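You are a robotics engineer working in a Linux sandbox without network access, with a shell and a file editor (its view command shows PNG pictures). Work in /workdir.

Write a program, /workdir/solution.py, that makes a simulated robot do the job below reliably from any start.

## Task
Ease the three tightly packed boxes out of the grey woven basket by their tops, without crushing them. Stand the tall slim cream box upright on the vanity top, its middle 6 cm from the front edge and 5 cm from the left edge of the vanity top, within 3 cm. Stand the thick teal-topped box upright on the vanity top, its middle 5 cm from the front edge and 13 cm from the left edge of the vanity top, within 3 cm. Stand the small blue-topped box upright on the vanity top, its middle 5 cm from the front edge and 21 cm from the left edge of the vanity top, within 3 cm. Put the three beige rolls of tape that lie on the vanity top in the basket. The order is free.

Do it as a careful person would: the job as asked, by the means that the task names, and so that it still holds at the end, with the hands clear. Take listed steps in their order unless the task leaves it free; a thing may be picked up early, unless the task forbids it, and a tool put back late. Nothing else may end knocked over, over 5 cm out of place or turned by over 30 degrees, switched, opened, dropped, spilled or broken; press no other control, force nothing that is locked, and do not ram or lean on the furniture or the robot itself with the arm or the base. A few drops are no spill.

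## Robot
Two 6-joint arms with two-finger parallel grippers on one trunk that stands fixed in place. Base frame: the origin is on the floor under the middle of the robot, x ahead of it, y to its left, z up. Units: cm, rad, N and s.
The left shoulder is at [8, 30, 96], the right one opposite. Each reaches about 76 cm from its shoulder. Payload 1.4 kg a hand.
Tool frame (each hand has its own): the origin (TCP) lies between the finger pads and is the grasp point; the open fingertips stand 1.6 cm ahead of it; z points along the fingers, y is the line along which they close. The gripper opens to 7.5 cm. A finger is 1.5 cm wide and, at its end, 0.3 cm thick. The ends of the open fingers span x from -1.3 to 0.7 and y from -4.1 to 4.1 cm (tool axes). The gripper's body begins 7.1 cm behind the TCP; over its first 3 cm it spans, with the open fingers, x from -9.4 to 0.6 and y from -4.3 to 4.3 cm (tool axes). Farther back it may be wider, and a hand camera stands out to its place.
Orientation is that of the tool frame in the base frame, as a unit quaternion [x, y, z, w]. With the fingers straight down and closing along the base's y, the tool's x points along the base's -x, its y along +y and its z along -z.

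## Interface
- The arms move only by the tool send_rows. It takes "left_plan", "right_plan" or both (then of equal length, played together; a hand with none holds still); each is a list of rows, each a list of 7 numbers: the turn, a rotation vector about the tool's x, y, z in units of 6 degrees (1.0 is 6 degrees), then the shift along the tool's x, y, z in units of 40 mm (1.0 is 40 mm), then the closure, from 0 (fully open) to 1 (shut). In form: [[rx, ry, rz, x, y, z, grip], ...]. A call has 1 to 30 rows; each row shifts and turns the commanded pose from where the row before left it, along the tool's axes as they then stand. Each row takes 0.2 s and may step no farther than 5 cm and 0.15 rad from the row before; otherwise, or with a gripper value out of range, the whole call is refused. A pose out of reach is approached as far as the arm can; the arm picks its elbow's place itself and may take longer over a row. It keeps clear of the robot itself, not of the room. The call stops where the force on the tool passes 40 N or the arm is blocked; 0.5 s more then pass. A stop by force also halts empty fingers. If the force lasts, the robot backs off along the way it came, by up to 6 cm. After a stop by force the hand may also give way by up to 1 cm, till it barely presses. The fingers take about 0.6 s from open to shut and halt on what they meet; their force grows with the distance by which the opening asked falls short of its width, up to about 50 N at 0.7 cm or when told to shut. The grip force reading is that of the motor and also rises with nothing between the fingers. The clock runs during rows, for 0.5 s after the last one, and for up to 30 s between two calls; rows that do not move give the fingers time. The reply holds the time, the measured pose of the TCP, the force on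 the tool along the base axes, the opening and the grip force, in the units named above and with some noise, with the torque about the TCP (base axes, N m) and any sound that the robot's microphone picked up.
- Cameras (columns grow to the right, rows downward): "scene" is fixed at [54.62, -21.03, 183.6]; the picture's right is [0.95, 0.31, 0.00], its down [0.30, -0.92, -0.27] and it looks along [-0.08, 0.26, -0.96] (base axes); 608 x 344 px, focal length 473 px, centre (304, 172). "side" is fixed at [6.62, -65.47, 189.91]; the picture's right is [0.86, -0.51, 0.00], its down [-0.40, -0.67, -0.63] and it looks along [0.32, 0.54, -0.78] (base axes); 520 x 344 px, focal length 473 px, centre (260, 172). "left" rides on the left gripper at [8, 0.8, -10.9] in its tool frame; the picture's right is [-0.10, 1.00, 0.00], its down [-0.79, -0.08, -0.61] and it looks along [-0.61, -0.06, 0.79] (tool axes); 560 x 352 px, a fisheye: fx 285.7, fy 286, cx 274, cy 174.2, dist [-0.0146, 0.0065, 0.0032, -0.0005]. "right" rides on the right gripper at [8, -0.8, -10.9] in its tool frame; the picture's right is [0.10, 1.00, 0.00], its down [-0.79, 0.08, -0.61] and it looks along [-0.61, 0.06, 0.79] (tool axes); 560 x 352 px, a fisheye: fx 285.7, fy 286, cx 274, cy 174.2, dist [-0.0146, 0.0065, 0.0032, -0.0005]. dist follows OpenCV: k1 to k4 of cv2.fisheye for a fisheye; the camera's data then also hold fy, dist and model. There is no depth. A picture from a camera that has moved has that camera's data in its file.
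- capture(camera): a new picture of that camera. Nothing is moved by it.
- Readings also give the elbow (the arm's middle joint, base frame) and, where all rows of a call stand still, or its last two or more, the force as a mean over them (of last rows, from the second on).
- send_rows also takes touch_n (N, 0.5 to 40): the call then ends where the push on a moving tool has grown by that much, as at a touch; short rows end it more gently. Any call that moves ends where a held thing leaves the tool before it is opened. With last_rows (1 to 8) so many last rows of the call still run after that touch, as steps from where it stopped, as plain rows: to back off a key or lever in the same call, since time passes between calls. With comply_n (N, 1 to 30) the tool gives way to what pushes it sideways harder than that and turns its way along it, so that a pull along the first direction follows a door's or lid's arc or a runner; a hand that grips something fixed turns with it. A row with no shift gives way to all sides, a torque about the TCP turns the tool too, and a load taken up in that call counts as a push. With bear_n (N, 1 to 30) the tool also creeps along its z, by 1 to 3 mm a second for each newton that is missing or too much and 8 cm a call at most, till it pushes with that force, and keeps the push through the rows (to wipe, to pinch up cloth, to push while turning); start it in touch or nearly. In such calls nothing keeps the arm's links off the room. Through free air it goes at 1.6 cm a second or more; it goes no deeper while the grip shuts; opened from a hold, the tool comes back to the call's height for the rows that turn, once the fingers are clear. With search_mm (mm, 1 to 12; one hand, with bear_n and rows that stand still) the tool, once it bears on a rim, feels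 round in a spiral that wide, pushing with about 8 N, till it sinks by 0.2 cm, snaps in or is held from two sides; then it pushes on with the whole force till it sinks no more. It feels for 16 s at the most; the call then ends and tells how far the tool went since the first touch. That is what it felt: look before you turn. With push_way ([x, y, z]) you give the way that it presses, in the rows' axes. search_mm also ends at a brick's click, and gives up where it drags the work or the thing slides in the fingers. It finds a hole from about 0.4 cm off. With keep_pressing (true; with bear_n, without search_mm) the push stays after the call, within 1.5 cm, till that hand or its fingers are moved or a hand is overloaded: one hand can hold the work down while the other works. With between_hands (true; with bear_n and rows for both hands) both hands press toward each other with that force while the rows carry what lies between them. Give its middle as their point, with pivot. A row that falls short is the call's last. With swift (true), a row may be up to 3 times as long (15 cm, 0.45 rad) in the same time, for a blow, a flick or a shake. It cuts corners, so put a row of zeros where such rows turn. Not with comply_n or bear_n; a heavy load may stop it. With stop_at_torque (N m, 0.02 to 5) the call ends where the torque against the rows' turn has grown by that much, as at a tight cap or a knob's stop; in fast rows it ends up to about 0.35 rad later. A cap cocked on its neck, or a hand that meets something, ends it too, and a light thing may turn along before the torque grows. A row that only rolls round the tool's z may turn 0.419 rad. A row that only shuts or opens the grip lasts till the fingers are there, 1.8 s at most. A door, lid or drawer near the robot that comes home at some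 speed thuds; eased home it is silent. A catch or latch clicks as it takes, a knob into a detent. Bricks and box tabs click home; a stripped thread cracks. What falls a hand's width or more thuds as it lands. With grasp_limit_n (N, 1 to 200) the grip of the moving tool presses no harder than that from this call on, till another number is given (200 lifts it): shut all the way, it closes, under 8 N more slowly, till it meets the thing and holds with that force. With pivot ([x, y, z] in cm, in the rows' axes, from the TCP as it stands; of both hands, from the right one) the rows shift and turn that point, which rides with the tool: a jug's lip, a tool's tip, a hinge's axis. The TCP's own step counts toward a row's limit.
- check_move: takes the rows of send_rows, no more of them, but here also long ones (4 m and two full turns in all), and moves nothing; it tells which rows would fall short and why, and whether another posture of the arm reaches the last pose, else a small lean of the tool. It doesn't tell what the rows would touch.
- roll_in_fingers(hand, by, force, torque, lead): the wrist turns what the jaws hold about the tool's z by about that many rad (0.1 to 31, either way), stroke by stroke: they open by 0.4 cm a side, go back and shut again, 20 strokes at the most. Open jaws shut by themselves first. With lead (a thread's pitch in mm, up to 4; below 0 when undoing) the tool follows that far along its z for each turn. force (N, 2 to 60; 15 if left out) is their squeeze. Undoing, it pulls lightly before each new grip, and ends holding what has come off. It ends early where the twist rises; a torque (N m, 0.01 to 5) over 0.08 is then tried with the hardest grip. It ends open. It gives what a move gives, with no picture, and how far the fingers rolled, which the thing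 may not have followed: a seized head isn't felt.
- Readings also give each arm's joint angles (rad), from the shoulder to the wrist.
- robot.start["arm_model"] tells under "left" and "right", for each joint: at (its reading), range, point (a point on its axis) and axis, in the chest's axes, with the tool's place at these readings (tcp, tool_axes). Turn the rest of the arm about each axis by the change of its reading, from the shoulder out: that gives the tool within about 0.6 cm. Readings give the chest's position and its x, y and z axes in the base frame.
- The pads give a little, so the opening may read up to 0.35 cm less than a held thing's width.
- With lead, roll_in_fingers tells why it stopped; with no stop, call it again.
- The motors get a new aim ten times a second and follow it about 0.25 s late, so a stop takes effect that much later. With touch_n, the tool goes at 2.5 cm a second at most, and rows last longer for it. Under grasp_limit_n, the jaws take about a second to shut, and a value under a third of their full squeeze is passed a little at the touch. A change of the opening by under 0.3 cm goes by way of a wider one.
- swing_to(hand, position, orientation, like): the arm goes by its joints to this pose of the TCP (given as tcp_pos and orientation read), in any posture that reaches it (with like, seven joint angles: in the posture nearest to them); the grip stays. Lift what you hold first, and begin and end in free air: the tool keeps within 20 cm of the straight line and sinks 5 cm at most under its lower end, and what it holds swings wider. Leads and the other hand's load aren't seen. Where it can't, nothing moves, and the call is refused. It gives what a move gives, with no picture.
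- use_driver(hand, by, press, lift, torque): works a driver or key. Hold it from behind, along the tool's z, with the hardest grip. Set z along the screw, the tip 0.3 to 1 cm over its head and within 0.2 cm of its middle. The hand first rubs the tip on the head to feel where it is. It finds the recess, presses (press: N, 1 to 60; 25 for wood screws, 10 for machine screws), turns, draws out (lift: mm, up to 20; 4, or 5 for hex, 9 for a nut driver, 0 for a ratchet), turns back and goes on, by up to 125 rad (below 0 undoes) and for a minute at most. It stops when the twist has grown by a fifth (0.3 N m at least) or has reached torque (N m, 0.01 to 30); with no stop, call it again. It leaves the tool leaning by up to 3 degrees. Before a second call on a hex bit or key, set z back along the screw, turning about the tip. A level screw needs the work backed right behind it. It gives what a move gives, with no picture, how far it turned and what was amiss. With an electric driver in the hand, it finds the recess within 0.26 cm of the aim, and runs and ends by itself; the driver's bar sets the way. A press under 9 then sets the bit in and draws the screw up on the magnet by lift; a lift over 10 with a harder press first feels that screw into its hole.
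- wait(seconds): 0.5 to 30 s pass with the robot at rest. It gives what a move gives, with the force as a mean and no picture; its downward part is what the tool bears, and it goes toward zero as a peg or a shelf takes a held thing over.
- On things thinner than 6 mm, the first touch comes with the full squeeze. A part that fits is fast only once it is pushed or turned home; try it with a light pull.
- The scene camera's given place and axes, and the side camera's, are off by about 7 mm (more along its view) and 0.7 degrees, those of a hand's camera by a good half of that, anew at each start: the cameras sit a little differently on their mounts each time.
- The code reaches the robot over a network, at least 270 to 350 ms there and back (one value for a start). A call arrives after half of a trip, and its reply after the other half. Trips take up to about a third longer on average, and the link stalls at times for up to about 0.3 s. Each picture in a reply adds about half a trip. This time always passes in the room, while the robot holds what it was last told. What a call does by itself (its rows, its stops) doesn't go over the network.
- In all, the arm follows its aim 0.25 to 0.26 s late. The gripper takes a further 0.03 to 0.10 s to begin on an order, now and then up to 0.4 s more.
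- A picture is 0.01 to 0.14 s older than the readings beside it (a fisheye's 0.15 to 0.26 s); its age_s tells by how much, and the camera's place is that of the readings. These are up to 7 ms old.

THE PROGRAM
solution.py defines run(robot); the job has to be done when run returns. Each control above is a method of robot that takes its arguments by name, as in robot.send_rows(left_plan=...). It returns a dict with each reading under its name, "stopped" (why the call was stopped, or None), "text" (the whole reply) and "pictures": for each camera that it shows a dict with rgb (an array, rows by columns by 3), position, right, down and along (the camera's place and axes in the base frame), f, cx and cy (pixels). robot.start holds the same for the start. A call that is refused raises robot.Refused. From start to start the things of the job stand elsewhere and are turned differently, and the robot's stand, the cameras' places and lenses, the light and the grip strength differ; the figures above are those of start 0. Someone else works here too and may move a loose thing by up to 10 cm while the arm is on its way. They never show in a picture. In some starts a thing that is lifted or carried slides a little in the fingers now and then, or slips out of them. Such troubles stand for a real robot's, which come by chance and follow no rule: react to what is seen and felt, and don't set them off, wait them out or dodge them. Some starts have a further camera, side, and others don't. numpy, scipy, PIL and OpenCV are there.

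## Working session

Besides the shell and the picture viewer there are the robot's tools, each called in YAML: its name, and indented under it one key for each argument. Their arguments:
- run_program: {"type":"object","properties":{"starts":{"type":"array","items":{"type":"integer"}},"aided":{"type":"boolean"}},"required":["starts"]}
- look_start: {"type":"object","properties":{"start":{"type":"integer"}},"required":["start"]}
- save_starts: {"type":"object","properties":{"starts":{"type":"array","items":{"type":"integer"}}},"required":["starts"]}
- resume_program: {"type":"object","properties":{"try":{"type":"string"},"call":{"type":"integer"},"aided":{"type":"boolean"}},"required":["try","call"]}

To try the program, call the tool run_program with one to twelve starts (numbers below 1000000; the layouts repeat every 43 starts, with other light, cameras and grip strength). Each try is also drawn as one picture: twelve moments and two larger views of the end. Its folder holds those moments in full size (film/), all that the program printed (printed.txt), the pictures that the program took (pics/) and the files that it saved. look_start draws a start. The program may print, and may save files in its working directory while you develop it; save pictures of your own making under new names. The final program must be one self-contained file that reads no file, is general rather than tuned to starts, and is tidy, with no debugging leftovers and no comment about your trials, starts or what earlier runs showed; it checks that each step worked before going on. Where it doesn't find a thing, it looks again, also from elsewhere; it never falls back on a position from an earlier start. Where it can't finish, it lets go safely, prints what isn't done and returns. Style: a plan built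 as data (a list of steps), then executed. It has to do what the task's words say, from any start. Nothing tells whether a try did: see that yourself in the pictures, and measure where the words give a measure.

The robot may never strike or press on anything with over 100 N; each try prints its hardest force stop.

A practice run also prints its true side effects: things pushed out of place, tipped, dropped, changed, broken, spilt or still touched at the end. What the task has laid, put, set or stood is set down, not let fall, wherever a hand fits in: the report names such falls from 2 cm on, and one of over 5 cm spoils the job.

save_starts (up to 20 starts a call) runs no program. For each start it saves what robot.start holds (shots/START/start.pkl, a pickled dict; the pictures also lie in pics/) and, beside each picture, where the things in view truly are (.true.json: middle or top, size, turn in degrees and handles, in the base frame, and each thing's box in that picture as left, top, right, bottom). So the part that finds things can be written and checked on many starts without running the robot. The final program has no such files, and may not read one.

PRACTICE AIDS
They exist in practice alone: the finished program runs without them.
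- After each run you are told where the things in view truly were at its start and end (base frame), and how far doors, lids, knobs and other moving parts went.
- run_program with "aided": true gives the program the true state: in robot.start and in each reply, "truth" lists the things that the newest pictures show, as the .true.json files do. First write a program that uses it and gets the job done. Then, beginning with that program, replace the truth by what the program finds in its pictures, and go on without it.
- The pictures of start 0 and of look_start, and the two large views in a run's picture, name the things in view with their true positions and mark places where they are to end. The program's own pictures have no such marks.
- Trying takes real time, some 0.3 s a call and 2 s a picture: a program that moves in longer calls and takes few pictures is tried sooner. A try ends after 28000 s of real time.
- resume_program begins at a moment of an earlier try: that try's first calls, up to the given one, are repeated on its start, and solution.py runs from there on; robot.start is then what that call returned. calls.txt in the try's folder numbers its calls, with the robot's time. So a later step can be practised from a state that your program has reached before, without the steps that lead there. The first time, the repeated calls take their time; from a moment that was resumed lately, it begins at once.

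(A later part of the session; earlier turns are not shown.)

run_program:
  starts: [147,159,135,141,153,157,146,170,171,164,140,168]
  aided: true

```text
start 147: the program ran to its end; ended at 387 s after 232 calls; force stops 0; side effects: none; picture: runs/030_start147/film.png
truly, at the start (base frame, cm): scent refill box middle [72.2, 12.7, 94.5], turned 0.0 degrees; vanity top left end top [71.0, 18.5, 85.0], turned -90.0 degrees; cotton buds box middle [72.2, 17.1, 92.8], turned 0.0 degrees; gauze box middle [72.2, 9.8, 90.3], turned 0.0 degrees; plaster tape roll middle [65.5, 4.0, 85.8], turned -90.0 degrees; woven basket middle [72.2, 14.0, 89.4], turned -90.0 degrees; plaster tape roll middle [59.7, 3.0, 85.8], turned -90.0 degrees; plaster tape roll middle [60.9, -3.9, 85.8], turned -1.0 degrees; hand cream sachet middle [70.0, -55.0, 85.2], turned -90.0 degrees; squeezed toothpaste tube middle [61.9, -64.0, 85.9], turned -90.0 degrees; hand brush middle [50.2, 58.2, 74.8], turned -90.0 degrees; dustpan middle [53.2, 58.2, 73.6], turned -90.0 degrees; candle glass middle [64.8, 45.8, 111.7], turned -90.0 degrees; room spray bottle middle [65.4, 33.3, 117.9], turned -160.0 degrees; squeezed toothpaste tube cap middle [68.8, -64.0, 86.7], turned -90.0 degrees
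truly, at the end (base frame, cm): scent refill box middle [62.1, 25.7, 94.1], turned 13.0 degrees; vanity top left end top [71.0, 18.5, 85.0], turned -90.0 degrees; cotton buds box middle [61.5, 18.1, 92.4], turned 5.0 degrees; gauze box middle [61.7, 10.4, 89.9], turned -1.0 degrees; plaster tape roll middle [70.1, 12.3, 87.8], turned -82.0 degrees; woven basket middle [71.6, 14.2, 89.4], turned -90.0 degrees; plaster tape roll middle [75.2, 13.7, 87.8], turned -76.0 degrees; plaster tape roll middle [71.3, 13.5, 86.2], turned 82.0 degrees; room spray bottle middle [65.4, 33.3, 117.9], turned -160.0 degrees; spray trigger middle [64.5, 35.8, 123.8], turned to -0.0 degrees (shut 0.0, open 22.0); candle glass middle [64.8, 45.8, 111.7], turned -90.0 degrees; squeezed toothpaste tube middle [61.9, -64.0, 85.9], turned -90.0 degrees
truly, parts that move: spray trigger turns from 0 (shut) to 22 (open) degrees: -0 at the start, -0 to -0 on the way, -0 at the end; soap dispenser pump slides from 0 (shut) to 14 (open) mm: -0 at the start, -0 to -0 on the way, -0 at the end; heater stop valve turns from 0 (shut) to 90 (open) degrees: 90 at the start, 90 to 90 on the way, 90 at the end; first aid tin lid turns from 0 (shut) to 100 (open) degrees: -0 at the start, -0 to -0 on the way, -0 at the end; green purge knob turns from 0 (shut) to 90 (open) degrees: 0 at the start, 0 to 0 on the way, 0 at the end; basin tap lever turns from 0 (shut) to 25 (open) degrees: -0 at the start, -0 to -0 on the way, -0 at the end; left vanity door turns from 0 (shut) to 88 (open) degrees: 0 at the start, 0 to 0 on the way, 0 at the end; basin tap heat collar turns from 45 (shut) to -45 (open) degrees: 0 at the start, 0 to 0 on the way, 0 at the end
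stand the teal box 5 cm from the front edge and 13 cm from the left edge: the teal has slid down in the fingers

start 159: the program ran to its end; ended at 356 s after 208 calls; force stops 0; side effects: none; picture: runs/030_start159/film.png
truly, at the start (base frame, cm): scent refill box middle [72.2, 12.6, 94.5], turned 0.0 degrees; vanity top left end top [71.0, 18.5, 85.0], turned -90.0 degrees; cotton buds box middle [72.2, 17.0, 92.8], turned 0.0 degrees; gauze box middle [72.2, 9.7, 90.3], turned 0.0 degrees; plaster tape roll middle [65.5, 3.9, 85.8], turned -90.0 degrees; woven basket middle [72.2, 13.9, 89.4], turned -90.0 degrees; plaster tape roll middle [59.7, 2.9, 85.8], turned -90.0 degrees; plaster tape roll middle [59.7, -3.1, 85.8], turned -90.0 degrees; hand cream sachet middle [70.0, -55.0, 85.2], turned -90.0 degrees; hand brush middle [50.2, 58.2, 74.8], turned -90.0 degrees; squeezed toothpaste tube middle [61.9, -64.0, 85.9], turned -90.0 degrees; dustpan middle [53.2, 58.2, 73.6], turned -90.0 degrees; candle glass middle [64.8, 45.8, 111.7], turned -90.0 degrees; room spray bottle middle [65.4, 33.3, 117.9], turned -160.0 degrees; squeezed toothpaste tube cap middle [68.8, -64.0, 86.7], turned -90.0 degrees
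truly, at the end (base frame, cm): scent refill box middle [63.0, 25.4, 94.1], turned 9.0 degrees; vanity top left end top [71.0, 18.5, 85.0], turned -90.0 degrees; cotton buds box middle [61.6, 18.0, 92.4], turned 3.0 degrees; gauze box middle [62.2, 10.2, 89.9], turned -4.0 degrees; plaster tape roll middle [74.3, 10.2, 89.4], turned -147.0 degrees; woven basket middle [71.7, 13.9, 89.4], turned -89.0 degrees; plaster tape roll middle [71.8, 12.5, 87.8], turned -78.0 degrees; plaster tape roll middle [72.8, 10.9, 86.2], turned 113.0 degrees; room spray bottle middle [65.4, 33.3, 117.9], turned -160.0 degrees; spray trigger middle [64.5, 35.8, 123.8], turned to -0.0 degrees (shut 0.0, open 22.0); candle glass middle [64.8, 45.8, 111.7], turned -90.0 degrees; squeezed toothpaste tube middle [61.9, -64.0, 85.9], turned -90.0 degrees
truly, parts that move: spray trigger turns from 0 (shut) to 22 (open) degrees: -0 at the start, -0 to -0 on the way, -0 at the end; soap dispenser pump slides from 0 (shut) to 14 (open) mm: -0 at the start, -0 to -0 on the way, -0 at the end; first aid tin lid turns from 0 (shut) to 100 (open) degrees: -0 at the start, -0 to -0 on the way, -0 at the end; green purge knob turns from 0 (shut) to 90 (open) degrees: 0 at the start, 0 to 0 on the way, 0 at the end; heater stop valve turns from 0 (shut) to 90 (open) degrees: 90 at the start, 90 to 90 on the way, 90 at the end; basin tap lever turns from 0 (shut) to 25 (open) degrees: -0 at the start, -0 to -0 on the way, -0 at the end; left vanity door turns from 0 (shut) to 88 (open) degrees: 0 at the start, 0 to 0 on the way, 0 at the end; basin tap heat collar turns from 45 (shut) to -45 (open) degrees: 0 at the start, 0 to 0 on the way, 0 at the end

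start 135: the program ran to its end; ended at 359 s after 215 calls; force stops 0; side effects: none; picture: runs/030_start135/film.png
truly, at the start (base frame, cm): scent refill box middle [72.2, 7.6, 94.5], turned 0.0 degrees; vanity top left end top [71.0, 13.5, 85.0], turned -90.0 degrees; cotton buds box middle [72.2, 12.0, 92.8], turned 0.0 degrees; gauze box middle [72.2, 4.7, 90.3], turned 0.0 degrees; plaster tape roll middle [65.5, -1.1, 85.8], turned -90.0 degrees; woven basket middle [72.2, 8.9, 89.4], turned -90.0 degrees; plaster tape roll middle [59.7, -2.1, 85.8], turned -90.0 degrees; plaster tape roll middle [59.7, -8.1, 85.8], turned -90.0 degrees; hand brush middle [50.2, 53.2, 74.8], turned -90.0 degrees; dustpan middle [53.2, 53.2, 73.6], turned -90.0 degrees; candle glass middle [64.8, 40.8, 111.7], turned -90.0 degrees; hand cream sachet middle [70.0, -60.0, 85.2], turned -90.0 degrees; first aid tin middle [61.2, 51.8, 111.1], turned -90.0 degrees; room spray bottle middle [65.4, 28.3, 117.9], turned -160.0 degrees
truly, at the end (base frame, cm): scent refill box middle [61.6, 19.9, 94.1], turned 14.0 degrees; vanity top left end top [71.0, 13.5, 85.0], turned -90.0 degrees; cotton buds box middle [61.6, 12.8, 92.4], turned 6.0 degrees; gauze box middle [61.4, 4.9, 89.9], turned -1.0 degrees; plaster tape roll middle [71.9, 6.2, 89.4], turned -85.0 degrees; woven basket middle [72.0, 8.6, 89.4], turned -88.0 degrees; plaster tape roll middle [71.5, 6.9, 87.8], turned -105.0 degrees; plaster tape roll middle [70.9, 6.7, 86.2], turned -114.0 degrees; room spray bottle middle [65.4, 28.3, 117.9], turned -160.0 degrees; candle glass middle [64.8, 40.8, 111.7], turned -90.0 degrees; first aid tin middle [61.2, 51.8, 111.1], turned -90.0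 degrees; spray trigger middle [64.5, 30.8, 123.8], turned to -0.0 degrees (shut 0.0, open 22.0); first aid tin lid middle [61.2, 51.8, 115.5], turned to -0.0 degrees (shut 0.0, open 100.0)
truly, parts that move: spray trigger turns from 0 (shut) to 22 (open) degrees: -0 at the start, -0 to -0 on the way, -0 at the end; soap dispenser pump slides from 0 (shut) to 14 (open) mm: -0 at the start, -0 to -0 on the way, -0 at the end; heater stop valve turns from 0 (shut) to 90 (open) degrees: 90 at the start, 90 to 90 on the way, 90 at the end; first aid tin lid turns from 0 (shut) to 100 (open) degrees: -0 at the start, -0 to -0 on the way, -0 at the end; green purge knob turns from 0 (shut) to 90 (open) degrees: 0 at the start, 0 to 0 on the way, 0 at the end; basin tap lever turns from 0 (shut) to 25 (open) degrees: -0 at the start, -0 to -0 on the way, -0 at the end; basin tap heat collar turns from 45 (shut) to -45 (open) degrees: 0 at the start, 0 to 0 on the way, 0 at the end; left vanity door turns from 0 (shut) to 88 (open) degrees: 0 at the start, 0 to 0 on the way, 0 at the end

start 141: the program ran to its end; ended at 342 s after 209 calls; force stops 0; side effects: none; picture: runs/030_start141/film.png
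truly, at the start (base frame, cm): scent refill box middle [72.2, 1.2, 94.5], turned 0.0 degrees; vanity top left end top [71.0, 8.5, 85.0], turned -90.0 degrees; cotton buds box middle [72.2, 5.6, 92.8], turned 0.0 degrees; gauze box middle [72.2, -1.7, 90.3], turned 0.0 degrees; plaster tape roll middle [65.5, -7.5, 85.8], turned -90.0 degrees; woven basket middle [72.2, 2.5, 89.4], turned -90.0 degrees; plaster tape roll middle [59.7, -8.5, 85.8], turned -90.0 degrees; plaster tape roll middle [59.0, -16.2, 85.8], turned -180.0 degrees; hand brush middle [50.2, 48.2, 74.8], turned -90.0 degrees; dustpan middle [53.2, 48.2, 73.6], turned -90.0 degrees; candle glass middle [64.8, 35.8, 111.7], turned -90.0 degrees; first aid tin middle [61.2, 46.8, 111.1], turned -90.0 degrees; first aid tin lid middle [61.2, 46.8, 115.5], turned to -0.0 degrees (shut 0.0, open 100.0)
truly, at the end (base frame, cm): scent refill box middle [63.1, 15.8, 94.1], turned 12.0 degrees; vanity top left end top [71.0, 8.5, 85.0], turned -90.0 degrees; cotton buds box middle [61.6, 8.2, 92.4], turned 2.0 degrees; gauze box middle [61.7, 0.2, 89.9], turned -3.0 degrees; plaster tape roll middle [69.4, -0.2, 89.2], turned -68.0 degrees; woven basket middle [71.8, 2.5, 89.4], turned -89.0 degrees; plaster tape roll middle [72.2, 1.5, 86.2], turned -85.0 degrees; plaster tape roll middle [69.5, -0.9, 87.3], turned -121.0 degrees; room spray bottle middle [65.4, 23.3, 117.9], turned -160.0 degrees; spray trigger middle [64.5, 25.8, 123.8], turned to -0.0 degrees (shut 0.0, open 22.0); candle glass middle [64.8, 35.8, 111.7], turned -90.0 degrees
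truly, parts that move: first aid tin lid turns from 0 (shut) to 100 (open) degrees: -0 at the start, -0 to -0 on the way, -0 at the end; spray trigger turns from 0 (shut) to 22 (open) degrees: -0 at the start, -0 to -0 on the way, -0 at the end; soap dispenser pump slides from 0 (shut) to 14 (open) mm: -0 at the start, -0 to -0 on the way, -0 at the end; heater stop valve turns from 0 (shut) to 90 (open) degrees: 90 at the start, 90 to 90 on the way, 90 at the end; green purge knob turns from 0 (shut) to 90 (open) degrees: 0 at the start, 0 to 0 on the way, 0 at the end; left vanity door turns from 0 (shut) to 88 (open) degrees: 0 at the start, 0 to 0 on the way, 0 at the end; basin tap lever turns from 0 (shut) to 25 (open) degrees: -0 at the start, -0 to -0 on the way, -0 at the end; basin tap heat collar turns from 45 (shut) to -45 (open) degrees: 0 at the start, 0 to 0 on the way, 0 at the end

start 153: the program ran to its end; ended at 412 s after 242 calls; force stops 0; side effects: none; picture: runs/030_start153/film.png
truly, at the start (base frame, cm): scent refill box middle [67.2, -2.9, 94.5], turned 0.0 degrees; vanity top left end top [66.0, 3.5, 85.0], turned -90.0 degrees; cotton buds box middle [67.2, 1.5, 92.8], turned 0.0 degrees; gauze box middle [67.2, -5.8, 90.3], turned 0.0 degrees; plaster tape roll middle [60.5, -11.6, 85.8], turned -90.0 degrees; woven basket middle [67.2, -1.6, 89.4], turned -90.0 degrees; plaster tape roll middle [54.7, -12.6, 85.8], turned -90.0 degrees; plaster tape roll middle [55.5, -21.0, 85.8], turned 84.0 degrees; hand brush middle [45.2, 43.2, 74.8], turned -90.0 degrees; dustpan middle [48.2, 43.2, 73.6], turned -90.0 degrees; first aid tin middle [56.2, 41.8, 111.1], turned -90.0 degrees; candle glass middle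 [59.8, 30.8, 111.7], turned -90.0 degrees; first aid tin lid middle [56.2, 41.8, 115.5], turned to -0.0 degrees (shut 0.0, open 100.0); room spray bottle middle [60.4, 18.3, 117.9], turned -160.0 degrees
truly, at the end (base frame, cm): scent refill box middle [57.9, 10.9, 94.1], turned 12.0 degrees; vanity top left end top [66.0, 3.5, 85.0], turned -90.0 degrees; cotton buds box middle [56.6, 3.1, 92.4], turned 3.0 degrees; gauze box middle [56.3, -4.7, 89.9], turned -1.0 degrees; plaster tape roll middle [68.9, -1.4, 88.8], turned -74.0 degrees; woven basket middle [66.8, -1.2, 89.4], turned -91.0 degrees; plaster tape roll middle [68.3, -0.5, 86.2], turned -56.0 degrees; plaster tape roll middle [65.2, -2.9, 87.2], turned 149.0 degrees; first aid tin middle [56.2, 41.8, 111.1], turned -90.0 degrees; candle glass middle [59.8, 30.8, 111.7], turned -90.0 degrees; first aid tin lid middle [56.2, 41.8, 115.5], turned to -0.0 degrees (shut 0.0, open 100.0); room spray bottle middle [60.4, 18.3, 117.9], turned -160.0 degrees; hand brush middle [45.2, 43.2, 74.8], turned -90.0 degrees; toothpaste box middle [58.4, 51.4, 113.0], turned -87.0 degrees; spray trigger middle [59.5, 20.8, 123.8], turned to -0.0 degrees (shut 0.0, open 22.0); dustpan middle [48.2, 43.2, 73.6], turned -90.0 degrees
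truly, parts that move: first aid tin lid turns from 0 (shut) to 100 (open) degrees: -0 at the start, -0 to -0 on the way, -0 at the end; spray trigger turns from 0 (shut) to 22 (open) degrees: -0 at the start, -0 to -0 on the way, -0 at the end; soap dispenser pump slides from 0 (shut) to 14 (open) mm: -0 at the start, -0 to -0 on the way, -0 at the end; green purge knob turns from 0 (shut) to 90 (open) degrees: 0 at the start, 0 to 0 on the way, 0 at the end; heater stop valve turns from 0 (shut) to 90 (open) degrees: 90 at the start, 90 to 90 on the way, 90 at the end
put roll 3 of 3 in the basket: a move was stopped: stopped in row 5 (right hand): the held thing left the tool; the commanded pose is now the measured one

start 157: the program ran to its end; ended at 394 s after 227 calls; force stops 0; side effects: none; picture: runs/030_start157/film.png
truly, at the start (base frame, cm): scent refill box middle [67.2, 2.9, 94.5], turned 0.0 degrees; vanity top left end top [66.0, 8.5, 85.0], turned -90.0 degrees; cotton buds box middle [67.2, 7.3, 92.8], turned 0.0 degrees; gauze box middle [67.2, 0.0, 90.3], turned 0.0 degrees; plaster tape roll middle [60.5, -5.8, 85.8], turned -90.0 degrees; woven basket middle [67.2, 4.2, 89.4], turned -90.0 degrees; plaster tape roll middle [54.7, -6.8, 85.8], turned -90.0 degrees; plaster tape roll middle [54.9, -15.3, 85.8], turned 111.0 degrees; hand brush middle [45.2, 48.2, 74.8], turned -90.0 degrees; dustpan middle [48.2, 48.2, 73.6], turned -90.0 degrees; room spray bottle middle [60.4, 23.3, 117.9], turned -160.0 degrees; hand cream sachet middle [65.0, -65.0, 85.2], turned -90.0 degrees
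truly, at the end (base frame, cm): scent refill box middle [59.0, 15.4, 94.1], turned 9.0 degrees; vanity top left end top [66.0, 8.5, 85.0], turned -90.0 degrees; cotton buds box middle [56.8, 7.9, 92.4], turned 5.0 degrees; gauze box middle [57.7, -0.2, 89.9], turned -1.0 degrees; plaster tape roll middle [68.9, 1.5, 87.8], turned 175.0 degrees; woven basket middle [66.9, 4.7, 89.4], turned -90.0 degrees; plaster tape roll middle [68.7, 5.2, 86.2], turned -83.0 degrees; plaster tape roll middle [68.8, 6.2, 87.8], turned 162.0 degrees; candle glass middle [59.8, 35.8, 111.7], turned -90.0 degrees; first aid tin middle [56.2, 46.8, 111.1], turned -90.0 degrees; room spray bottle middle [60.4, 23.3, 117.9], turned -160.0 degrees; first aid tin lid middle [56.2, 46.8, 115.5], turned to -0.0 degrees (shut 0.0, open 100.0); spray trigger middle [59.5, 25.8, 123.8], turned to -0.0 degrees (shut 0.0, open 22.0); hand brush middle [45.2, 48.2, 74.8], turned -90.0 degrees; toothpaste box middle [58.4, 56.4, 113.0], turned -87.0 degrees; dustpan middle [48.2, 48.2, 73.6], turned -90.0 degrees
truly, parts that move: spray trigger turns from 0 (shut) to 22 (open) degrees: -0 at the start, -0 to -0 on the way, -0 at the end; soap dispenser pump slides from 0 (shut) to 14 (open) mm: -0 at the start, -0 to -0 on the way, -0 at the end; heater stop valve turns from 0 (shut) to 90 (open) degrees: 90 at the start, 90 to 90 on the way, 90 at the end; green purge knob turns from 0 (shut) to 90 (open) degrees: 0 at the start, 0 to 0 on the way, 0 at the end; first aid tin lid turns from 0 (shut) to 100 (open) degrees: -0 at the start, -0 to -0 on the way, -0 at the end; left vanity door turns from 0 (shut) to 88 (open) degrees: 0 at the start, 0 to 0 on the way, 0 at the end; basin tap lever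 turns from 0 (shut) to 25 (open) degrees: -0 at the start, -0 to -0 on the way, -0 at the end; basin tap heat collar turns from 45 (shut) to -45 (open) degrees: 0 at the start, 0 to 0 on the way, 0 at the end
stand the cream box 6 cm from the front edge and 5 cm from the left edge: the cream is not where it should be

start 146: the program ran to its end; ended at 469 s after 288 calls; force stops 0; side effects: none; picture: runs/030_start146/film.png
truly, at the start (base frame, cm): scent refill box middle [62.2, 7.7, 94.5], turned 0.0 degrees; vanity top left end top [61.0, 13.5, 85.0], turned -90.0 degrees; cotton buds box middle [62.2, 12.1, 92.8], turned 0.0 degrees; gauze box middle [62.2, 4.8, 90.3], turned 0.0 degrees; plaster tape roll middle [55.5, -1.0, 85.8], turned -90.0 degrees; woven basket middle [62.2, 9.0, 89.4], turned -90.0 degrees; plaster tape roll middle [49.7, -2.0, 85.8], turned -90.0 degrees; plaster tape roll middle [49.4, -13.0, 85.8], turned -178.0 degrees; hand brush middle [40.2, 53.2, 74.8], turned -90.0 degrees; dustpan middle [43.2, 53.2, 73.6], turned -90.0 degrees; hand cream sachet middle [60.0, -60.0, 85.2], turned -90.0 degrees; squeezed toothpaste tube middle [51.9, -69.0, 85.9], turned -90.0 degrees; candle glass middle [54.8, 40.8, 111.7], turned -90.0 degrees; squeezed toothpaste tube cap middle [58.8, -69.0, 86.7], turned -90.0 degrees; first aid tin middle [51.2, 51.8, 111.1], turned -90.0 degrees
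truly, at the end (base frame, cm): scent refill box middle [52.1, 20.7, 94.1], turned 13.0 degrees; vanity top left end top [61.0, 13.5, 85.0], turned -90.0 degrees; cotton buds box middle [51.5, 13.4, 92.4], turned 5.0 degrees; gauze box middle [52.1, 5.5, 89.9], turned -1.0 degrees; plaster tape roll middle [63.7, 12.6, 87.2], turned -74.0 degrees; woven basket middle [61.7, 9.2, 89.4], turned -90.0 degrees; plaster tape roll middle [62.8, 8.9, 86.2], turned -70.0 degrees; plaster tape roll middle [61.3, 7.8, 87.8], turned -128.0 degrees; candle glass middle [54.8, 40.8, 111.7], turned -90.0 degrees; room spray bottle middle [55.4, 28.3, 117.9], turned -160.0 degrees; first aid tin middle [51.2, 51.8, 111.1], turned -90.0 degrees; spray trigger middle [54.5, 30.8, 123.8], turned to -0.0 degrees (shut 0.0, open 22.0); first aid tin lid middle [51.2, 51.8, 115.5], turned to -0.0 degrees (shut 0.0, open 100.0); eucalyptus lotion bottle middle [61.5, 50.2, 115.9], turned -70.0 degrees; toothpaste box middle [53.4, 61.4, 113.0], turned -87.0 degrees; hand brush middle [40.2, 53.2, 74.8], turned -90.0 degrees
truly, parts that move: first aid tin lid turns from 0 (shut) to 100 (open) degrees: -0 at the start, -0 to -0 on the way, -0 at the end; spray trigger turns from 0 (shut) to 22 (open) degrees: -0 at the start, -0 to -0 on the way, -0 at the end; soap dispenser pump slides from 0 (shut) to 14 (open) mm: -0 at the start, -0 to -0 on the way, -0 at the end; heater stop valve turns from 0 (shut) to 90 (open) degrees: 90 at the start, 90 to 90 on the way, 90 at the end; left vanity door turns from 0 (shut) to 88 (open) degrees: 0 at the start, 0 to 0 on the way, 0 at the end; basin tap lever turns from 0 (shut) to 25 (open) degrees: -0 at the start, -0 to -0 on the way, -0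 at the end
stand the cream box 6 cm from the front edge and 5 cm from the left edge: the cream has slid down in the fingers
while recovering: a move was stopped: stopped in row 1 (left hand): the held thing left the tool; the commanded pose is now the measured one
stand the blue box 5 cm from the front edge and 21 cm from the left edge: the blue has slid down in the fingers

start 170: the program ran to its end; ended at 358 s after 211 calls; force stops 0; side effects: none; picture: runs/030_start170/film.png
truly, at the start (base frame, cm): scent refill box middle [67.2, 2.7, 94.5], turned 0.0 degrees; vanity top left end top [66.0, 8.5, 85.0], turned -90.0 degrees; cotton buds box middle [67.2, 7.1, 92.8], turned 0.0 degrees; gauze box middle [67.2, -0.2, 90.3], turned 0.0 degrees; plaster tape roll middle [60.5, -6.0, 85.8], turned -90.0 degrees; woven basket middle [67.2, 4.0, 89.4], turned -90.0 degrees; plaster tape roll middle [54.7, -7.0, 85.8], turned -90.0 degrees; plaster tape roll middle [54.7, -13.0, 85.8], turned -90.0 degrees; hand brush middle [45.2, 48.2, 74.8], turned -90.0 degrees; dustpan middle [48.2, 48.2, 73.6], turned -90.0 degrees; candle glass middle [59.8, 35.8, 111.7], turned -90.0 degrees; first aid tin middle [56.2, 46.8, 111.1], turned -90.0 degrees; first aid tin lid middle [56.2, 46.8, 115.5], turned to -0.0 degrees (shut 0.0, open 100.0); room spray bottle middle [60.4, 23.3, 117.9], turned -160.0 degrees; hand cream sachet middle [65.0, -65.0, 85.2], turned -90.0 degrees
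truly, at the end (base frame, cm): scent refill box middle [58.2, 15.5, 94.1], turned 8.0 degrees; cotton buds box middle [56.6, 8.3, 92.4], turned 2.0 degrees; gauze box middle [57.2, 0.0, 89.9], turned -6.0 degrees; plaster tape roll middle [68.4, 4.4, 88.8], turned -108.0 degrees; woven basket middle [67.0, 4.0, 89.4], turned -91.0 degrees; plaster tape roll middle [65.0, 1.9, 87.2], turned -70.0 degrees; plaster tape roll middle [68.2, 4.3, 86.2], turned -101.0 degrees; candle glass middle [59.8, 35.8, 111.7], turned -90.0 degrees; first aid tin middle [56.2, 46.8, 111.1], turned -90.0 degrees; room spray bottle middle [60.4, 23.3, 117.9], turned -160.0 degrees; first aid tin lid middle [56.2, 46.8, 115.5], turned to -0.0 degrees (shut 0.0, open 100.0); spray trigger middle [59.5, 25.8, 123.8], turned to -0.0 degrees (shut 0.0, open 22.0); toothpaste box middle [58.4, 56.4, 113.0], turned -87.0 degrees; hand brush middle [45.2, 48.2, 74.8], turned -90.0 degrees; eucalyptus lotion bottle middle [66.5, 45.2, 115.9], turned -70.0 degrees
truly, parts that move: first aid tin lid turns from 0 (shut) to 100 (open) degrees: -0 at the start, -0 to -0 on the way, -0 at the end; spray trigger turns from 0 (shut) to 22 (open) degrees: -0 at the start, -0 to -0 on the way, -0 at the end; soap dispenser pump slides from 0 (shut) to 14 (open) mm: -0 at the start, -0 to -0 on the way, -0 at the end; heater stop valve turns from 0 (shut) to 90 (open) degrees: 90 at the start, 90 to 90 on the way, 90 at the end; green purge knob turns from 0 (shut) to 90 (open) degrees: 0 at the start, 0 to 0 on the way, 0 at the end; basin tap lever turns from 0 (shut) to 25 (open) degrees: -0 at the start, -0 to -0 on the way, -0 at the end; left vanity door turns from 0 (shut) to 88 (open) degrees: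 0 at the start, 0 to 0 on the way, 0 at the end

start 171: the program ran to its end; ended at 492 s after 298 calls; force stops 0; side effects: none; picture: runs/030_start171/film.png
truly, at the start (base frame, cm): scent refill box middle [67.2, 2.7, 94.5], turned 0.0 degrees; vanity top left end top [66.0, 8.5, 85.0], turned -90.0 degrees; cotton buds box middle [67.2, 7.1, 92.8], turned 0.0 degrees; gauze box middle [67.2, -0.2, 90.3], turned 0.0 degrees; plaster tape roll middle [60.5, -6.0, 85.8], turned -90.0 degrees; woven basket middle [67.2, 4.0, 89.4], turned -90.0 degrees; plaster tape roll middle [54.7, -7.0, 85.8], turned -90.0 degrees; plaster tape roll middle [54.7, -13.0, 85.8], turned -90.0 degrees; hand brush middle [45.2, 48.2, 74.8], turned -90.0 degrees; dustpan middle [48.2, 48.2, 73.6], turned -90.0 degrees; candle glass middle [59.8, 35.8, 111.7], turned -90.0 degrees; first aid tin middle [56.2, 46.8, 111.1], turned -90.0 degrees; first aid tin lid middle [56.2, 46.8, 115.5], turned to -0.0 degrees (shut 0.0, open 100.0); room spray bottle middle [60.4, 23.3, 117.9], turned -160.0 degrees; hand cream sachet middle [65.0, -65.0, 85.2], turned -90.0 degrees
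truly, at the end (base frame, cm): scent refill box middle [57.5, 15.6, 94.1], turned 13.0 degrees; vanity top left end top [66.0, 8.5, 85.0], turned -90.0 degrees; cotton buds box middle [56.6, 8.0, 92.4], turned 4.0 degrees; gauze box middle [56.7, 0.3, 89.9], turned -2.0 degrees; plaster tape roll middle [67.8, 3.6, 87.8], turned -81.0 degrees; woven basket middle [66.8, 4.3, 89.4], turned -90.0 degrees; plaster tape roll middle [55.1, -7.1, 87.4], turned -150.0 degrees; plaster tape roll middle [66.8, 4.2, 86.2], turned -108.0 degrees; candle glass middle [59.8, 35.8, 111.7], turned -90.0 degrees; first aid tin middle [56.2, 46.8, 111.1], turned -90.0 degrees; room spray bottle middle [60.4, 23.3, 117.9], turned -160.0 degrees; first aid tin lid middle [56.2, 46.8, 115.5], turned to -0.0 degrees (shut 0.0, open 100.0); spray trigger middle [59.5, 25.8, 123.8], turned to -0.0 degrees (shut 0.0, open 22.0); hand brush middle [45.2, 48.2, 74.8], turned -90.0 degrees; toothpaste box middle [58.4, 56.4, 113.0], turned -87.0 degrees; dustpan middle [48.2, 48.2, 73.6], turned -90.0 degrees
truly, parts that move: first aid tin lid turns from 0 (shut) to 100 (open) degrees: -0 at the start, -0 to -0 on the way, -0 at the end; spray trigger turns from 0 (shut) to 22 (open) degrees: -0 at the start, -0 to -0 on the way, -0 at the end; soap dispenser pump slides from 0 (shut) to 14 (open) mm: -0 at the start, -0 to -0 on the way, -0 at the end; heater stop valve turns from 0 (shut) to 90 (open) degrees: 90 at the start, 90 to 90 on the way, 90 at the end; green purge knob turns from 0 (shut) to 90 (open) degrees: 0 at the start, 0 to 0 on the way, 0 at the end; left vanity door turns from 0 (shut) to 88 (open) degrees: 0 at the start, 0 to 0 on the way, 0 at the end
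put roll 2 of 3 in the basket: a move was stopped: stopped in row 13 (right hand): the held thing left the tool; the commanded pose is now the measured one
put roll 3 of 3 in the basket: there is no roll to be seen that a hand can bring to the basket
put roll 3 of 3 in the basket: there is no roll to be seen that a hand can bring to the basket
put roll 3 of 3 in the basket: there is no roll to be seen that a hand can bring to the basket
put roll 3 of 3 in the basket: there is no roll to be seen that a hand can bring to the basket
put roll 3 of 3 in the basket: there is no roll to be seen that a hand can bring to the basket
put roll 3 of 3 in the basket: there is no roll to be seen that a hand can bring to the basket
not done: put roll 3 of 3 in the basket

start 164: the program ran to its end; ended at 366 s after 200 calls; force stops 0; side effects: none; picture: runs/030_start164/film.png
truly, at the start (base frame, cm): scent refill box middle [62.2, 2.7, 94.5], turned 0.0 degrees; vanity top left end top [61.0, 8.5, 85.0], turned -90.0 degrees; cotton buds box middle [62.2, 7.1, 92.8], turned 0.0 degrees; gauze box middle [62.2, -0.2, 90.3], turned 0.0 degrees; plaster tape roll middle [55.5, -6.0, 85.8], turned -90.0 degrees; woven basket middle [62.2, 4.0, 89.4], turned -90.0 degrees; plaster tape roll middle [49.7, -7.0, 85.8], turned -90.0 degrees; plaster tape roll middle [49.7, -17.4, 85.8], turned -9.0 degrees; hand brush middle [40.2, 48.2, 74.8], turned -90.0 degrees; dustpan middle [43.2, 48.2, 73.6], turned -90.0 degrees; hand cream sachet middle [60.0, -65.0, 85.2], turned -90.0 degrees; candle glass middle [54.8, 35.8, 111.7], turned -90.0 degrees; first aid tin middle [51.2, 46.8, 111.1], turned -90.0 degrees
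truly, at the end (base frame, cm): scent refill box middle [52.6, 15.6, 94.1], turned 13.0 degrees; vanity top left end top [61.0, 8.5, 85.0], turned -90.0 degrees; cotton buds box middle [51.8, 8.1, 92.4], turned 5.0 degrees; gauze box middle [51.7, 0.0, 89.9], turned 0.0 degrees; plaster tape roll middle [59.4, 2.3, 87.4], turned -70.0 degrees; woven basket middle [61.9, 4.2, 89.4], turned -90.0 degrees; plaster tape roll middle [62.5, 1.5, 86.2], turned -71.0 degrees; plaster tape roll middle [63.5, 5.3, 87.2], turned 59.0 degrees; candle glass middle [54.8, 35.8, 111.7], turned -90.0 degrees; first aid tin middle [51.2, 46.8, 111.1], turned -90.0 degrees; first aid tin lid middle [51.2, 46.8, 115.5], turned to -0.0 degrees (shut 0.0, open 100.0); room spray bottle middle [55.4, 23.3, 117.9], turned -160.0 degrees; spray trigger middle [54.5, 25.8, 123.8], turned to -0.0 degrees (shut 0.0, open 22.0); toothpaste box middle [53.4, 56.4, 113.0], turned -87.0 degrees; eucalyptus lotion bottle middle [61.5, 45.2, 115.9], turned -70.0 degrees; hand brush middle [40.2, 48.2, 74.8], turned -90.0 degrees
truly, parts that move: first aid tin lid turns from 0 (shut) to 100 (open) degrees: -0 at the start, -0 to -0 on the way, -0 at the end; spray trigger turns from 0 (shut) to 22 (open) degrees: -0 at the start, -0 to -0 on the way, -0 at the end; soap dispenser pump slides from 0 (shut) to 14 (open) mm: -0 at the start, -0 to -0 on the way, -0 at the end; heater stop valve turns from 0 (shut) to 90 (open) degrees: 90 at the start, 90 to 90 on the way, 90 at the end; green purge knob turns from 0 (shut) to 90 (open) degrees: 0 at the start, 0 to 0 on the way, 0 at the end

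start 140: the program ran to its end; ended at 345 s after 200 calls; force stops 0; side effects: none; picture: runs/030_start140/film.png
truly, at the start (base frame, cm): scent refill box middle [62.2, 11.2, 94.5], turned 0.0 degrees; vanity top left end top [61.0, 18.5, 85.0], turned -90.0 degrees; cotton buds box middle [62.2, 15.6, 92.8], turned 0.0 degrees; gauze box middle [62.2, 8.3, 90.3], turned 0.0 degrees; plaster tape roll middle [55.5, 2.5, 85.8], turned -90.0 degrees; woven basket middle [62.2, 12.5, 89.4], turned -90.0 degrees; plaster tape roll middle [49.7, 1.5, 85.8], turned -90.0 degrees; plaster tape roll middle [49.3, -6.8, 85.8], turned 14.0 degrees; hand cream sachet middle [60.0, -55.0, 85.2], turned -90.0 degrees; room spray bottle middle [55.4, 33.3, 117.9], turned -160.0 degrees; candle glass middle [54.8, 45.8, 111.7], turned -90.0 degrees; squeezed toothpaste tube middle [51.9, -64.0, 85.9], turned -90.0 degrees; squeezed toothpaste tube cap middle [58.8, -64.0, 86.7], turned -90.0 degrees; first aid tin middle [51.2, 56.8, 111.1], turned -90.0 degrees; hand brush middle [40.2, 58.2, 74.8], turned -90.0 degrees; dustpan middle [43.2, 58.2, 73.6], turned -90.0 degrees
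truly, at the end (base frame, cm): scent refill box middle [52.6, 25.3, 94.1], turned 10.0 degrees; vanity top left end top [61.0, 18.5, 85.0], turned -90.0 degrees; cotton buds box middle [51.6, 17.7, 92.4], turned 3.0 degrees; gauze box middle [51.7, 10.3, 89.9], turned -1.0 degrees; plaster tape roll middle [60.6, 9.2, 87.8], turned -73.0 degrees; woven basket middle [61.8, 12.6, 89.4], turned -90.0 degrees; plaster tape roll middle [64.3, 11.0, 87.8], turned -70.0 degrees; plaster tape roll middle [63.6, 12.2, 86.2], turned 54.0 degrees; room spray bottle middle [55.4, 33.3, 117.9], turned -160.0 degrees; squeezed toothpaste tube middle [51.9, -64.0, 85.9], turned -90.0 degrees; spray trigger middle [54.5, 35.8, 123.8], turned to -0.0 degrees (shut 0.0, open 22.0); hand cream sachet middle [60.0, -55.0, 85.2], turned -90.0 degrees; squeezed toothpaste tube cap middle [58.8, -64.0, 86.7], turned -90.0 degrees; candle glass middle [54.8, 45.8, 111.7], turned -90.0 degrees
truly, parts that move: first aid tin lid turns from 0 (shut) to 100 (open) degrees: -0 at the start, -0 to -0 on the way, -0 at the end; spray trigger turns from 0 (shut) to 22 (open) degrees: -0 at the start, -0 to -0 on the way, -0 at the end; soap dispenser pump slides from 0 (shut) to 14 (open) mm: -0 at the start, -0 to -0 on the way, -0 at the end; basin tap lever turns from 0 (shut) to 25 (open) degrees: -0 at the start, -0 to -0 on the way, -0 at the end; left vanity door turns from 0 (shut) to 88 (open) degrees: 0 at the start, 0 to 0 on the way, 0 at the end; basin tap heat collar turns from 45 (shut) to -45 (open) degrees: 0 at the start, 0 to 0 on the way, 0 at the end

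start 168: the program ran to its end; ended at 443 s after 263 calls; force stops 0; side effects: none; picture: runs/030_start168/film.png
truly, at the start (base frame, cm): scent refill box middle [67.2, 11.2, 94.5], turned 0.0 degrees; vanity top left end top [66.0, 18.5, 85.0], turned -90.0 degrees; cotton buds box middle [67.2, 15.6, 92.8], turned 0.0 degrees; gauze box middle [67.2, 8.3, 90.3], turned 0.0 degrees; plaster tape roll middle [60.5, 2.5, 85.8], turned -90.0 degrees; woven basket middle [67.2, 12.5, 89.4], turned -90.0 degrees; plaster tape roll middle [54.7, 1.5, 85.8], turned -90.0 degrees; plaster tape roll middle [54.6, -7.4, 85.8], turned -162.0 degrees; hand cream sachet middle [65.0, -55.0, 85.2], turned -90.0 degrees; squeezed toothpaste tube middle [56.9, -64.0, 85.9], turned -90.0 degrees; hand brush middle [45.2, 58.2, 74.8], turned -90.0 degrees; candle glass middle [59.8, 45.8, 111.7], turned -90.0 degrees; room spray bottle middle [60.4, 33.3, 117.9], turned -160.0 degrees; dustpan middle [48.2, 58.2, 73.6], turned -90.0 degrees; squeezed toothpaste tube cap middle [63.8, -64.0, 86.7], turned -90.0 degrees; first aid tin middle [56.2, 56.8, 111.1], turned -90.0 degrees
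truly, at the end (base frame, cm): scent refill box middle [56.8, 25.1, 94.1], turned 14.0 degrees; vanity top left end top [66.0, 18.5, 85.0], turned -90.0 degrees; cotton buds box middle [56.5, 17.7, 92.4], turned 6.0 degrees; gauze box middle [55.5, 10.4, 89.9], turned -4.0 degrees; plaster tape roll middle [67.9, 11.5, 89.4], turned -70.0 degrees; woven basket middle [66.9, 12.4, 89.4], turned -88.0 degrees; plaster tape roll middle [67.4, 11.9, 86.2], turned -47.0 degrees; plaster tape roll middle [67.1, 11.2, 87.8], turned -128.0 degrees; room spray bottle middle [60.4, 33.3, 117.9], turned -160.0 degrees; spray trigger middle [59.5, 35.8, 123.8], turned to -0.0 degrees (shut 0.0, open 22.0); squeezed toothpaste tube middle [56.9, -64.0, 85.9], turned -90.0 degrees; candle glass middle [59.8, 45.8, 111.7], turned -90.0 degrees; hand cream sachet middle [65.0, -55.0, 85.2], turned -90.0 degrees; squeezed toothpaste tube cap middle [63.8, -64.0, 86.7], turned -90.0 degrees
truly, parts that move: spray trigger turns from 0 (shut) to 22 (open) degrees: -0 at the start, -0 to -0 on the way, -0 at the end; soap dispenser pump slides from 0 (shut) to 14 (open) mm: -0 at the start, -0 to -0 on the way, -0 at the end; first aid tin lid turns from 0 (shut) to 100 (open) degrees: -0 at the start, -0 to -0 on the way, -0 at the end; left vanity door turns from 0 (shut) to 88 (open) degrees: 0 at the start, 0 to 0 on the way, 0 at the end; basin tap lever turns from 0 (shut) to 25 (open) degrees: -0 at the start, -0 to -0 on the way, -0 at the end; basin tap heat collar turns from 45 (shut) to -45 (open) degrees: 0 at the start, 0 to 0 on the way, 0 at the end
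stand the cream box 6 cm from the front edge and 5 cm from the left edge: the cream is not where it should be
stand the cream box 6 cm from the front edge and 5 cm from the left edge: the cream is not where it should be
stand the cream box 6 cm from the front edge and 5 cm from the left edge: the cream is not where it should be
stand the cream box 6 cm from the front edge and 5 cm from the left edge: the cream is not where it should be
```

```bash
cd /workdir && ./lg2 030 8 | cut -c1-130; awk '/== stand_box cream/{n++} n<=2' runs/030_start168/log.txt | cut -c1-200 | head -40;  awk '/== stow_roll/{n++} n==2' runs/030_start171/log.txt | grep -v "plan_\|fixed" | cut -c1-200 | head -30
```

```text
## /workdir/runs/030_start135 survey shift [-0.0 -0.7 0.0] F,L off [-0.2 0.0] ['scene', 'side'] [] end t 357.1
## /workdir/runs/030_start140 survey shift [-0.2 -0.2 0.0] F,L off [-0.2 -0.3] ['scene', 'side'] [ end t 342.8
## /workdir/runs/030_start141 survey shift [-0.5 0.8 0.0] F,L off [0.1 0.1] ['scene', 'side'] [] 6 end t 339.6
## /workdir/runs/030_start146 survey shift [-0.1 0.7 0.0] F,L off [-0.1 0.3] ['scene', 'side'] []  end t 467.0
   TROUBLE in stand_box the cream has slid down in the fingers
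== recover t42
   STOP 43.9 stopped in row 1 (left hand): the held thing left the tool; the commanded pose is now the measured one
   TROUBLE in recover a move was stopped: stopped in row 1 (left hand): the held thing left the tool; the commanded pose is now th
== recover t44
    seek cream 0.64 [62.5 8.5 94.1] 0
   TROUBLE in stand_box the blue has slid down in the fingers
== recover t186
## /workdir/runs/030_start147 survey shift [-0.5 -0.2 0.0] F,L off [-0.2 0.2] ['scene', 'side'] [] end t 384.6
   TROUBLE in stand_box the teal has slid down in the fingers
== recover t88
## /workdir/runs/030_start153 survey shift [0.5 0.6 0.0] F,L off [-0.1 0.0] ['scene', 'side'] [] 7 end t 410.1
   STOP 341.3 stopped in row 5 (right hand): the held thing left the tool; the commanded pose is now the measured one
   TROUBLE in move a move was stopped: stopped in row 5 (right hand): the held thing left the tool; the commanded pose is now the 
   TROUBLE in stow_roll a move was stopped: stopped in row 5 (right hand): the held thing left the tool; the commanded pose is now
== recover t341
## /workdir/runs/030_start157 survey shift [0.9 -0.7 0.0] F,L off [0.1 0.0] ['scene', 'side'] [] 7 end t 391.5
   TROUBLE in stand_box the cream is not where it should be
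== recover t72
    GONE cream #21 2
    seek cream 0.45 [59.5 14.7 94.1] 9
    GONE roll 1 #66 2
    GONE roll 1 #78 2
## /workdir/runs/030_start159 survey shift [-0.5 0.5 0.0] F,L off [0.2 -0.1] ['scene', 'side'] []  end t 353.7
   TROUBLE in plan_drop the hand cannot get to the basket
   TROUBLE in plan_drop the hand cannot get to the basket
   TROUBLE in plan_drop the hand cannot get to the basket
## /workdir/runs/030_start164 survey shift [0.5 0.2 0.0] F,L off [-0.1 0.0] ['scene'] [] 6s end t 363.8
## /workdir/runs/030_start168 survey shift [-0.6 -0.5 0.0] F,L off [-0.1 0.0] ['scene', 'side'] [] end t 440.5
   TROUBLE in close_in the cream is not where it should be
   TROUBLE in stand_box the cream is not where it should be
== recover t24
   TROUBLE in close_in the cream is not where it should be
   TROUBLE in stand_box the cream is not where it should be
== recover t44
   TROUBLE in close_in the cream is not where it should be
   TROUBLE in stand_box the cream is not where it should be
## /workdir/runs/030_start170 survey shift [0.1 -0.2 0.0] F,L off [0.1 -0.0] ['scene', 'side'] []  end t 355.5
    GONE roll 3 #55 1
## /workdir/runs/030_start171 survey shift [0.0 1.2 0.0] F,L off [0.1 0.1] ['scene', 'side'] [] 8s end t 489.9
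   STOP 282.5 stopped in row 13 (right hand): the held thing left the tool; the commanded pose is now the measured one
   TROUBLE in move a move was stopped: stopped in row 13 (right hand): the held thing left the tool; the commanded pose is now the
   TROUBLE in stow_roll a move was stopped: stopped in row 13 (right hand): the held thing left the tool; the commanded pose is no
== recover t282
   TROUBLE in stow_roll there is no roll to be seen that a hand can bring to the basket
== recover t359
   TROUBLE in stow_roll there is no roll to be seen that a hand can bring to the basket
== recover t378
    seek_basket 0.64
    seek roll 1 0.77 [54.0 0.9 85.8] 0
    seek roll 2 0.75 [59.8 1.9 85.8] 0
    seek roll 3 0.70 [54.0 -7.9 85.8] 0
    find_mount left [7.85 0.65 -11.41]
    first_bearing 0.58
  look#1 t12 at [40.7 7.9 105.8] err [-1.5 -1.1 1.3] [-1.0 -4.1 -3.6]  tl:0.55[-0.6 -0.5] cm:0.65[-0.6 -0.5] be:0.60[-0.6 -0.5] bt:0.47[-0.6 -0.5] r1:0.61[-0.6 -0.5] r2:0.57[-0.7 -0.5] r3:0.60[-0.7 -0
    bring_in_line 0.73
    bring_in_line 0.61
    seek_vanity 0.49
  look#3 fixed  tl:0.69[-0.6 -0.5] cm:0.69[-0.6 -0.5] be:0.63[-0.6 -0.5] bt:0.45[-0.6 -0.5] r1:0.66[-0.6 -0.5] r2:0.70[-0.7 -0.5] r3:0.66[-0.7 -0.5]
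  look#3 fixed  tl:0.61[-0.6 -0.5] cm:0.49[-0.6 -0.5] bt:0.47[-0.6 -0.5] r1:0.56[-0.6 -0.5] r2:0.50[-0.6 -0.5]
  survey shift [-0.6 -0.5 0.0] F,L off [-0.1 0.0] ['scene', 'side'] [] 7s
== stand_box cream t12
== use left t12
  look#4 fixed  tl:0.69 cm:0.69 be:0.62 bt:0.46 r1:0.66 r2:0.70 r3:0.66
  plan_box ((81, 0.5, 3.0), 42) 0.9s
  look#5 fixed  cm:0.63 bt:0.43 r1:0.71 r2:0.70 r3:0.66
  look#6 t24 at [60.3 10.5 106.5] err [-1.5 -1.1 1.3] [-1.0 -4.1 -3.6]  tl:0.00 cm:0.00
   TROUBLE in close_in the cream is not where it should be
   TROUBLE in stand_box the cream is not where it should be
== recover t24
== overview t27
  look#8 fixed  cm:0.67 be:0.56 bt:0.42 r1:0.71 r2:0.70 r3:0.66
  look#8 fixed  tl:0.55 cm:0.53 bt:0.44 r1:0.50 r2:0.47
  look#9 t34 at [40.5 8.7 106.8] err [-1.4 -1.1 1.2] [-1.1 -4.0 -3.7]  tl:0.55 cm:0.67 be:0.59 bt:0.44 r1:0.60 r2:0.55 r3:0.57
  look#11 fixed  tl:0.69 cm:0.69 be:0.62 bt:0.45 r1:0.68 r2:0.69 r3:0.66
  look#11 fixed  tl:0.61 cm:0.50 bt:0.45 r1:0.54 r2:0.49
== stand_box cream t34
== use left t34
  look#12 fixed  tl:0.69 cm:0.69 be:0.62 bt:0.45 r1:0.69 r2:0.69 r3:0.66
  plan_box ((81, 0.5, 3.0), 42) 1.2s
  look#13 fixed  cm:0.65 be:0.52 bt:0.42 r1:0.71 r2:0.70 r3:0.66
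  look#14 t44 at [60.1 10.8 106.2] err [-1.4 -1.1 1.2] [-1.1 -4.1 -3.6]  tl:0.00 cm:0.00
   TROUBLE in close_in the cream is not where it should be
   TROUBLE in stand_box the cream is not where it should be
== recover t44
== overview t47
  look#16 fixed  tl:0.52 cm:0.68 be:0.58 bt:0.41 r1:0.71 r2:0.70 r3:0.66
  look#16 fixed  tl:0.55 cm:0.52 bt:0.44 r1:0.41 r2:0.46
== stow_roll t252
== use right t252
  look#61 t264 at [51.4 -7.8 93.6] err [-0.1 1.1 0.3] [-0.4 -1.6 0.6]  bt:0.43 r1:0.63 r3:0.58 cm:0.66 tl:0.64 be:0.68
  look#62 t268 at [53.2 -7.0 89.7] err [-0.1 0.9 0.3] [-0.5 -1.6 0.5]  bt:0.41 r1:0.58 r3:0.61 cm:0.68 tl:0.64 be:0.68
  look#63 t271 at [54.4 -6.5 86.9] err [-0.1 0.8 0.3] [-0.5 -1.6 0.5]  bt:0.37 r1:0.40 r3:0.52 cm:0.68 tl:0.63 be:0.60
  take roll 3 gap 4.9
   HEARD 282.5 heard: thud
   STOP 282.5 stopped in row 13 (right hand): the held thing left the tool; the commanded pose is now the measured one
   TROUBLE in move a move was stopped: stopped in row 13 (right hand): the held thing left the tool; the commanded pose is now the measured one
   TROUBLE in stow_roll a move was stopped: stopped in row 13 (right hand): the held thing left the tool; the commanded pose is now the measured one
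== recover t282
== overview t286
      ~roll [60.9, -5.8, 85.8] 0
      ~roll [55.4, -7.0, 87.4] 90
  look#66 t292 at [41.3 -3.8 107.5] err [-0.0 0.9 0.4] [-0.3 -1.3 0.9]  bt:0.28 r1:0.26 cm:0.74 tl:0.73 be:0.72
  look#69 t299 at [41.0 -12.4 107.5] err [-0.1 1.0 0.4] [-0.4 -1.3 0.8]  bt:0.31 r1:0.41 cm:0.72 tl:0.72 be:0.67
```

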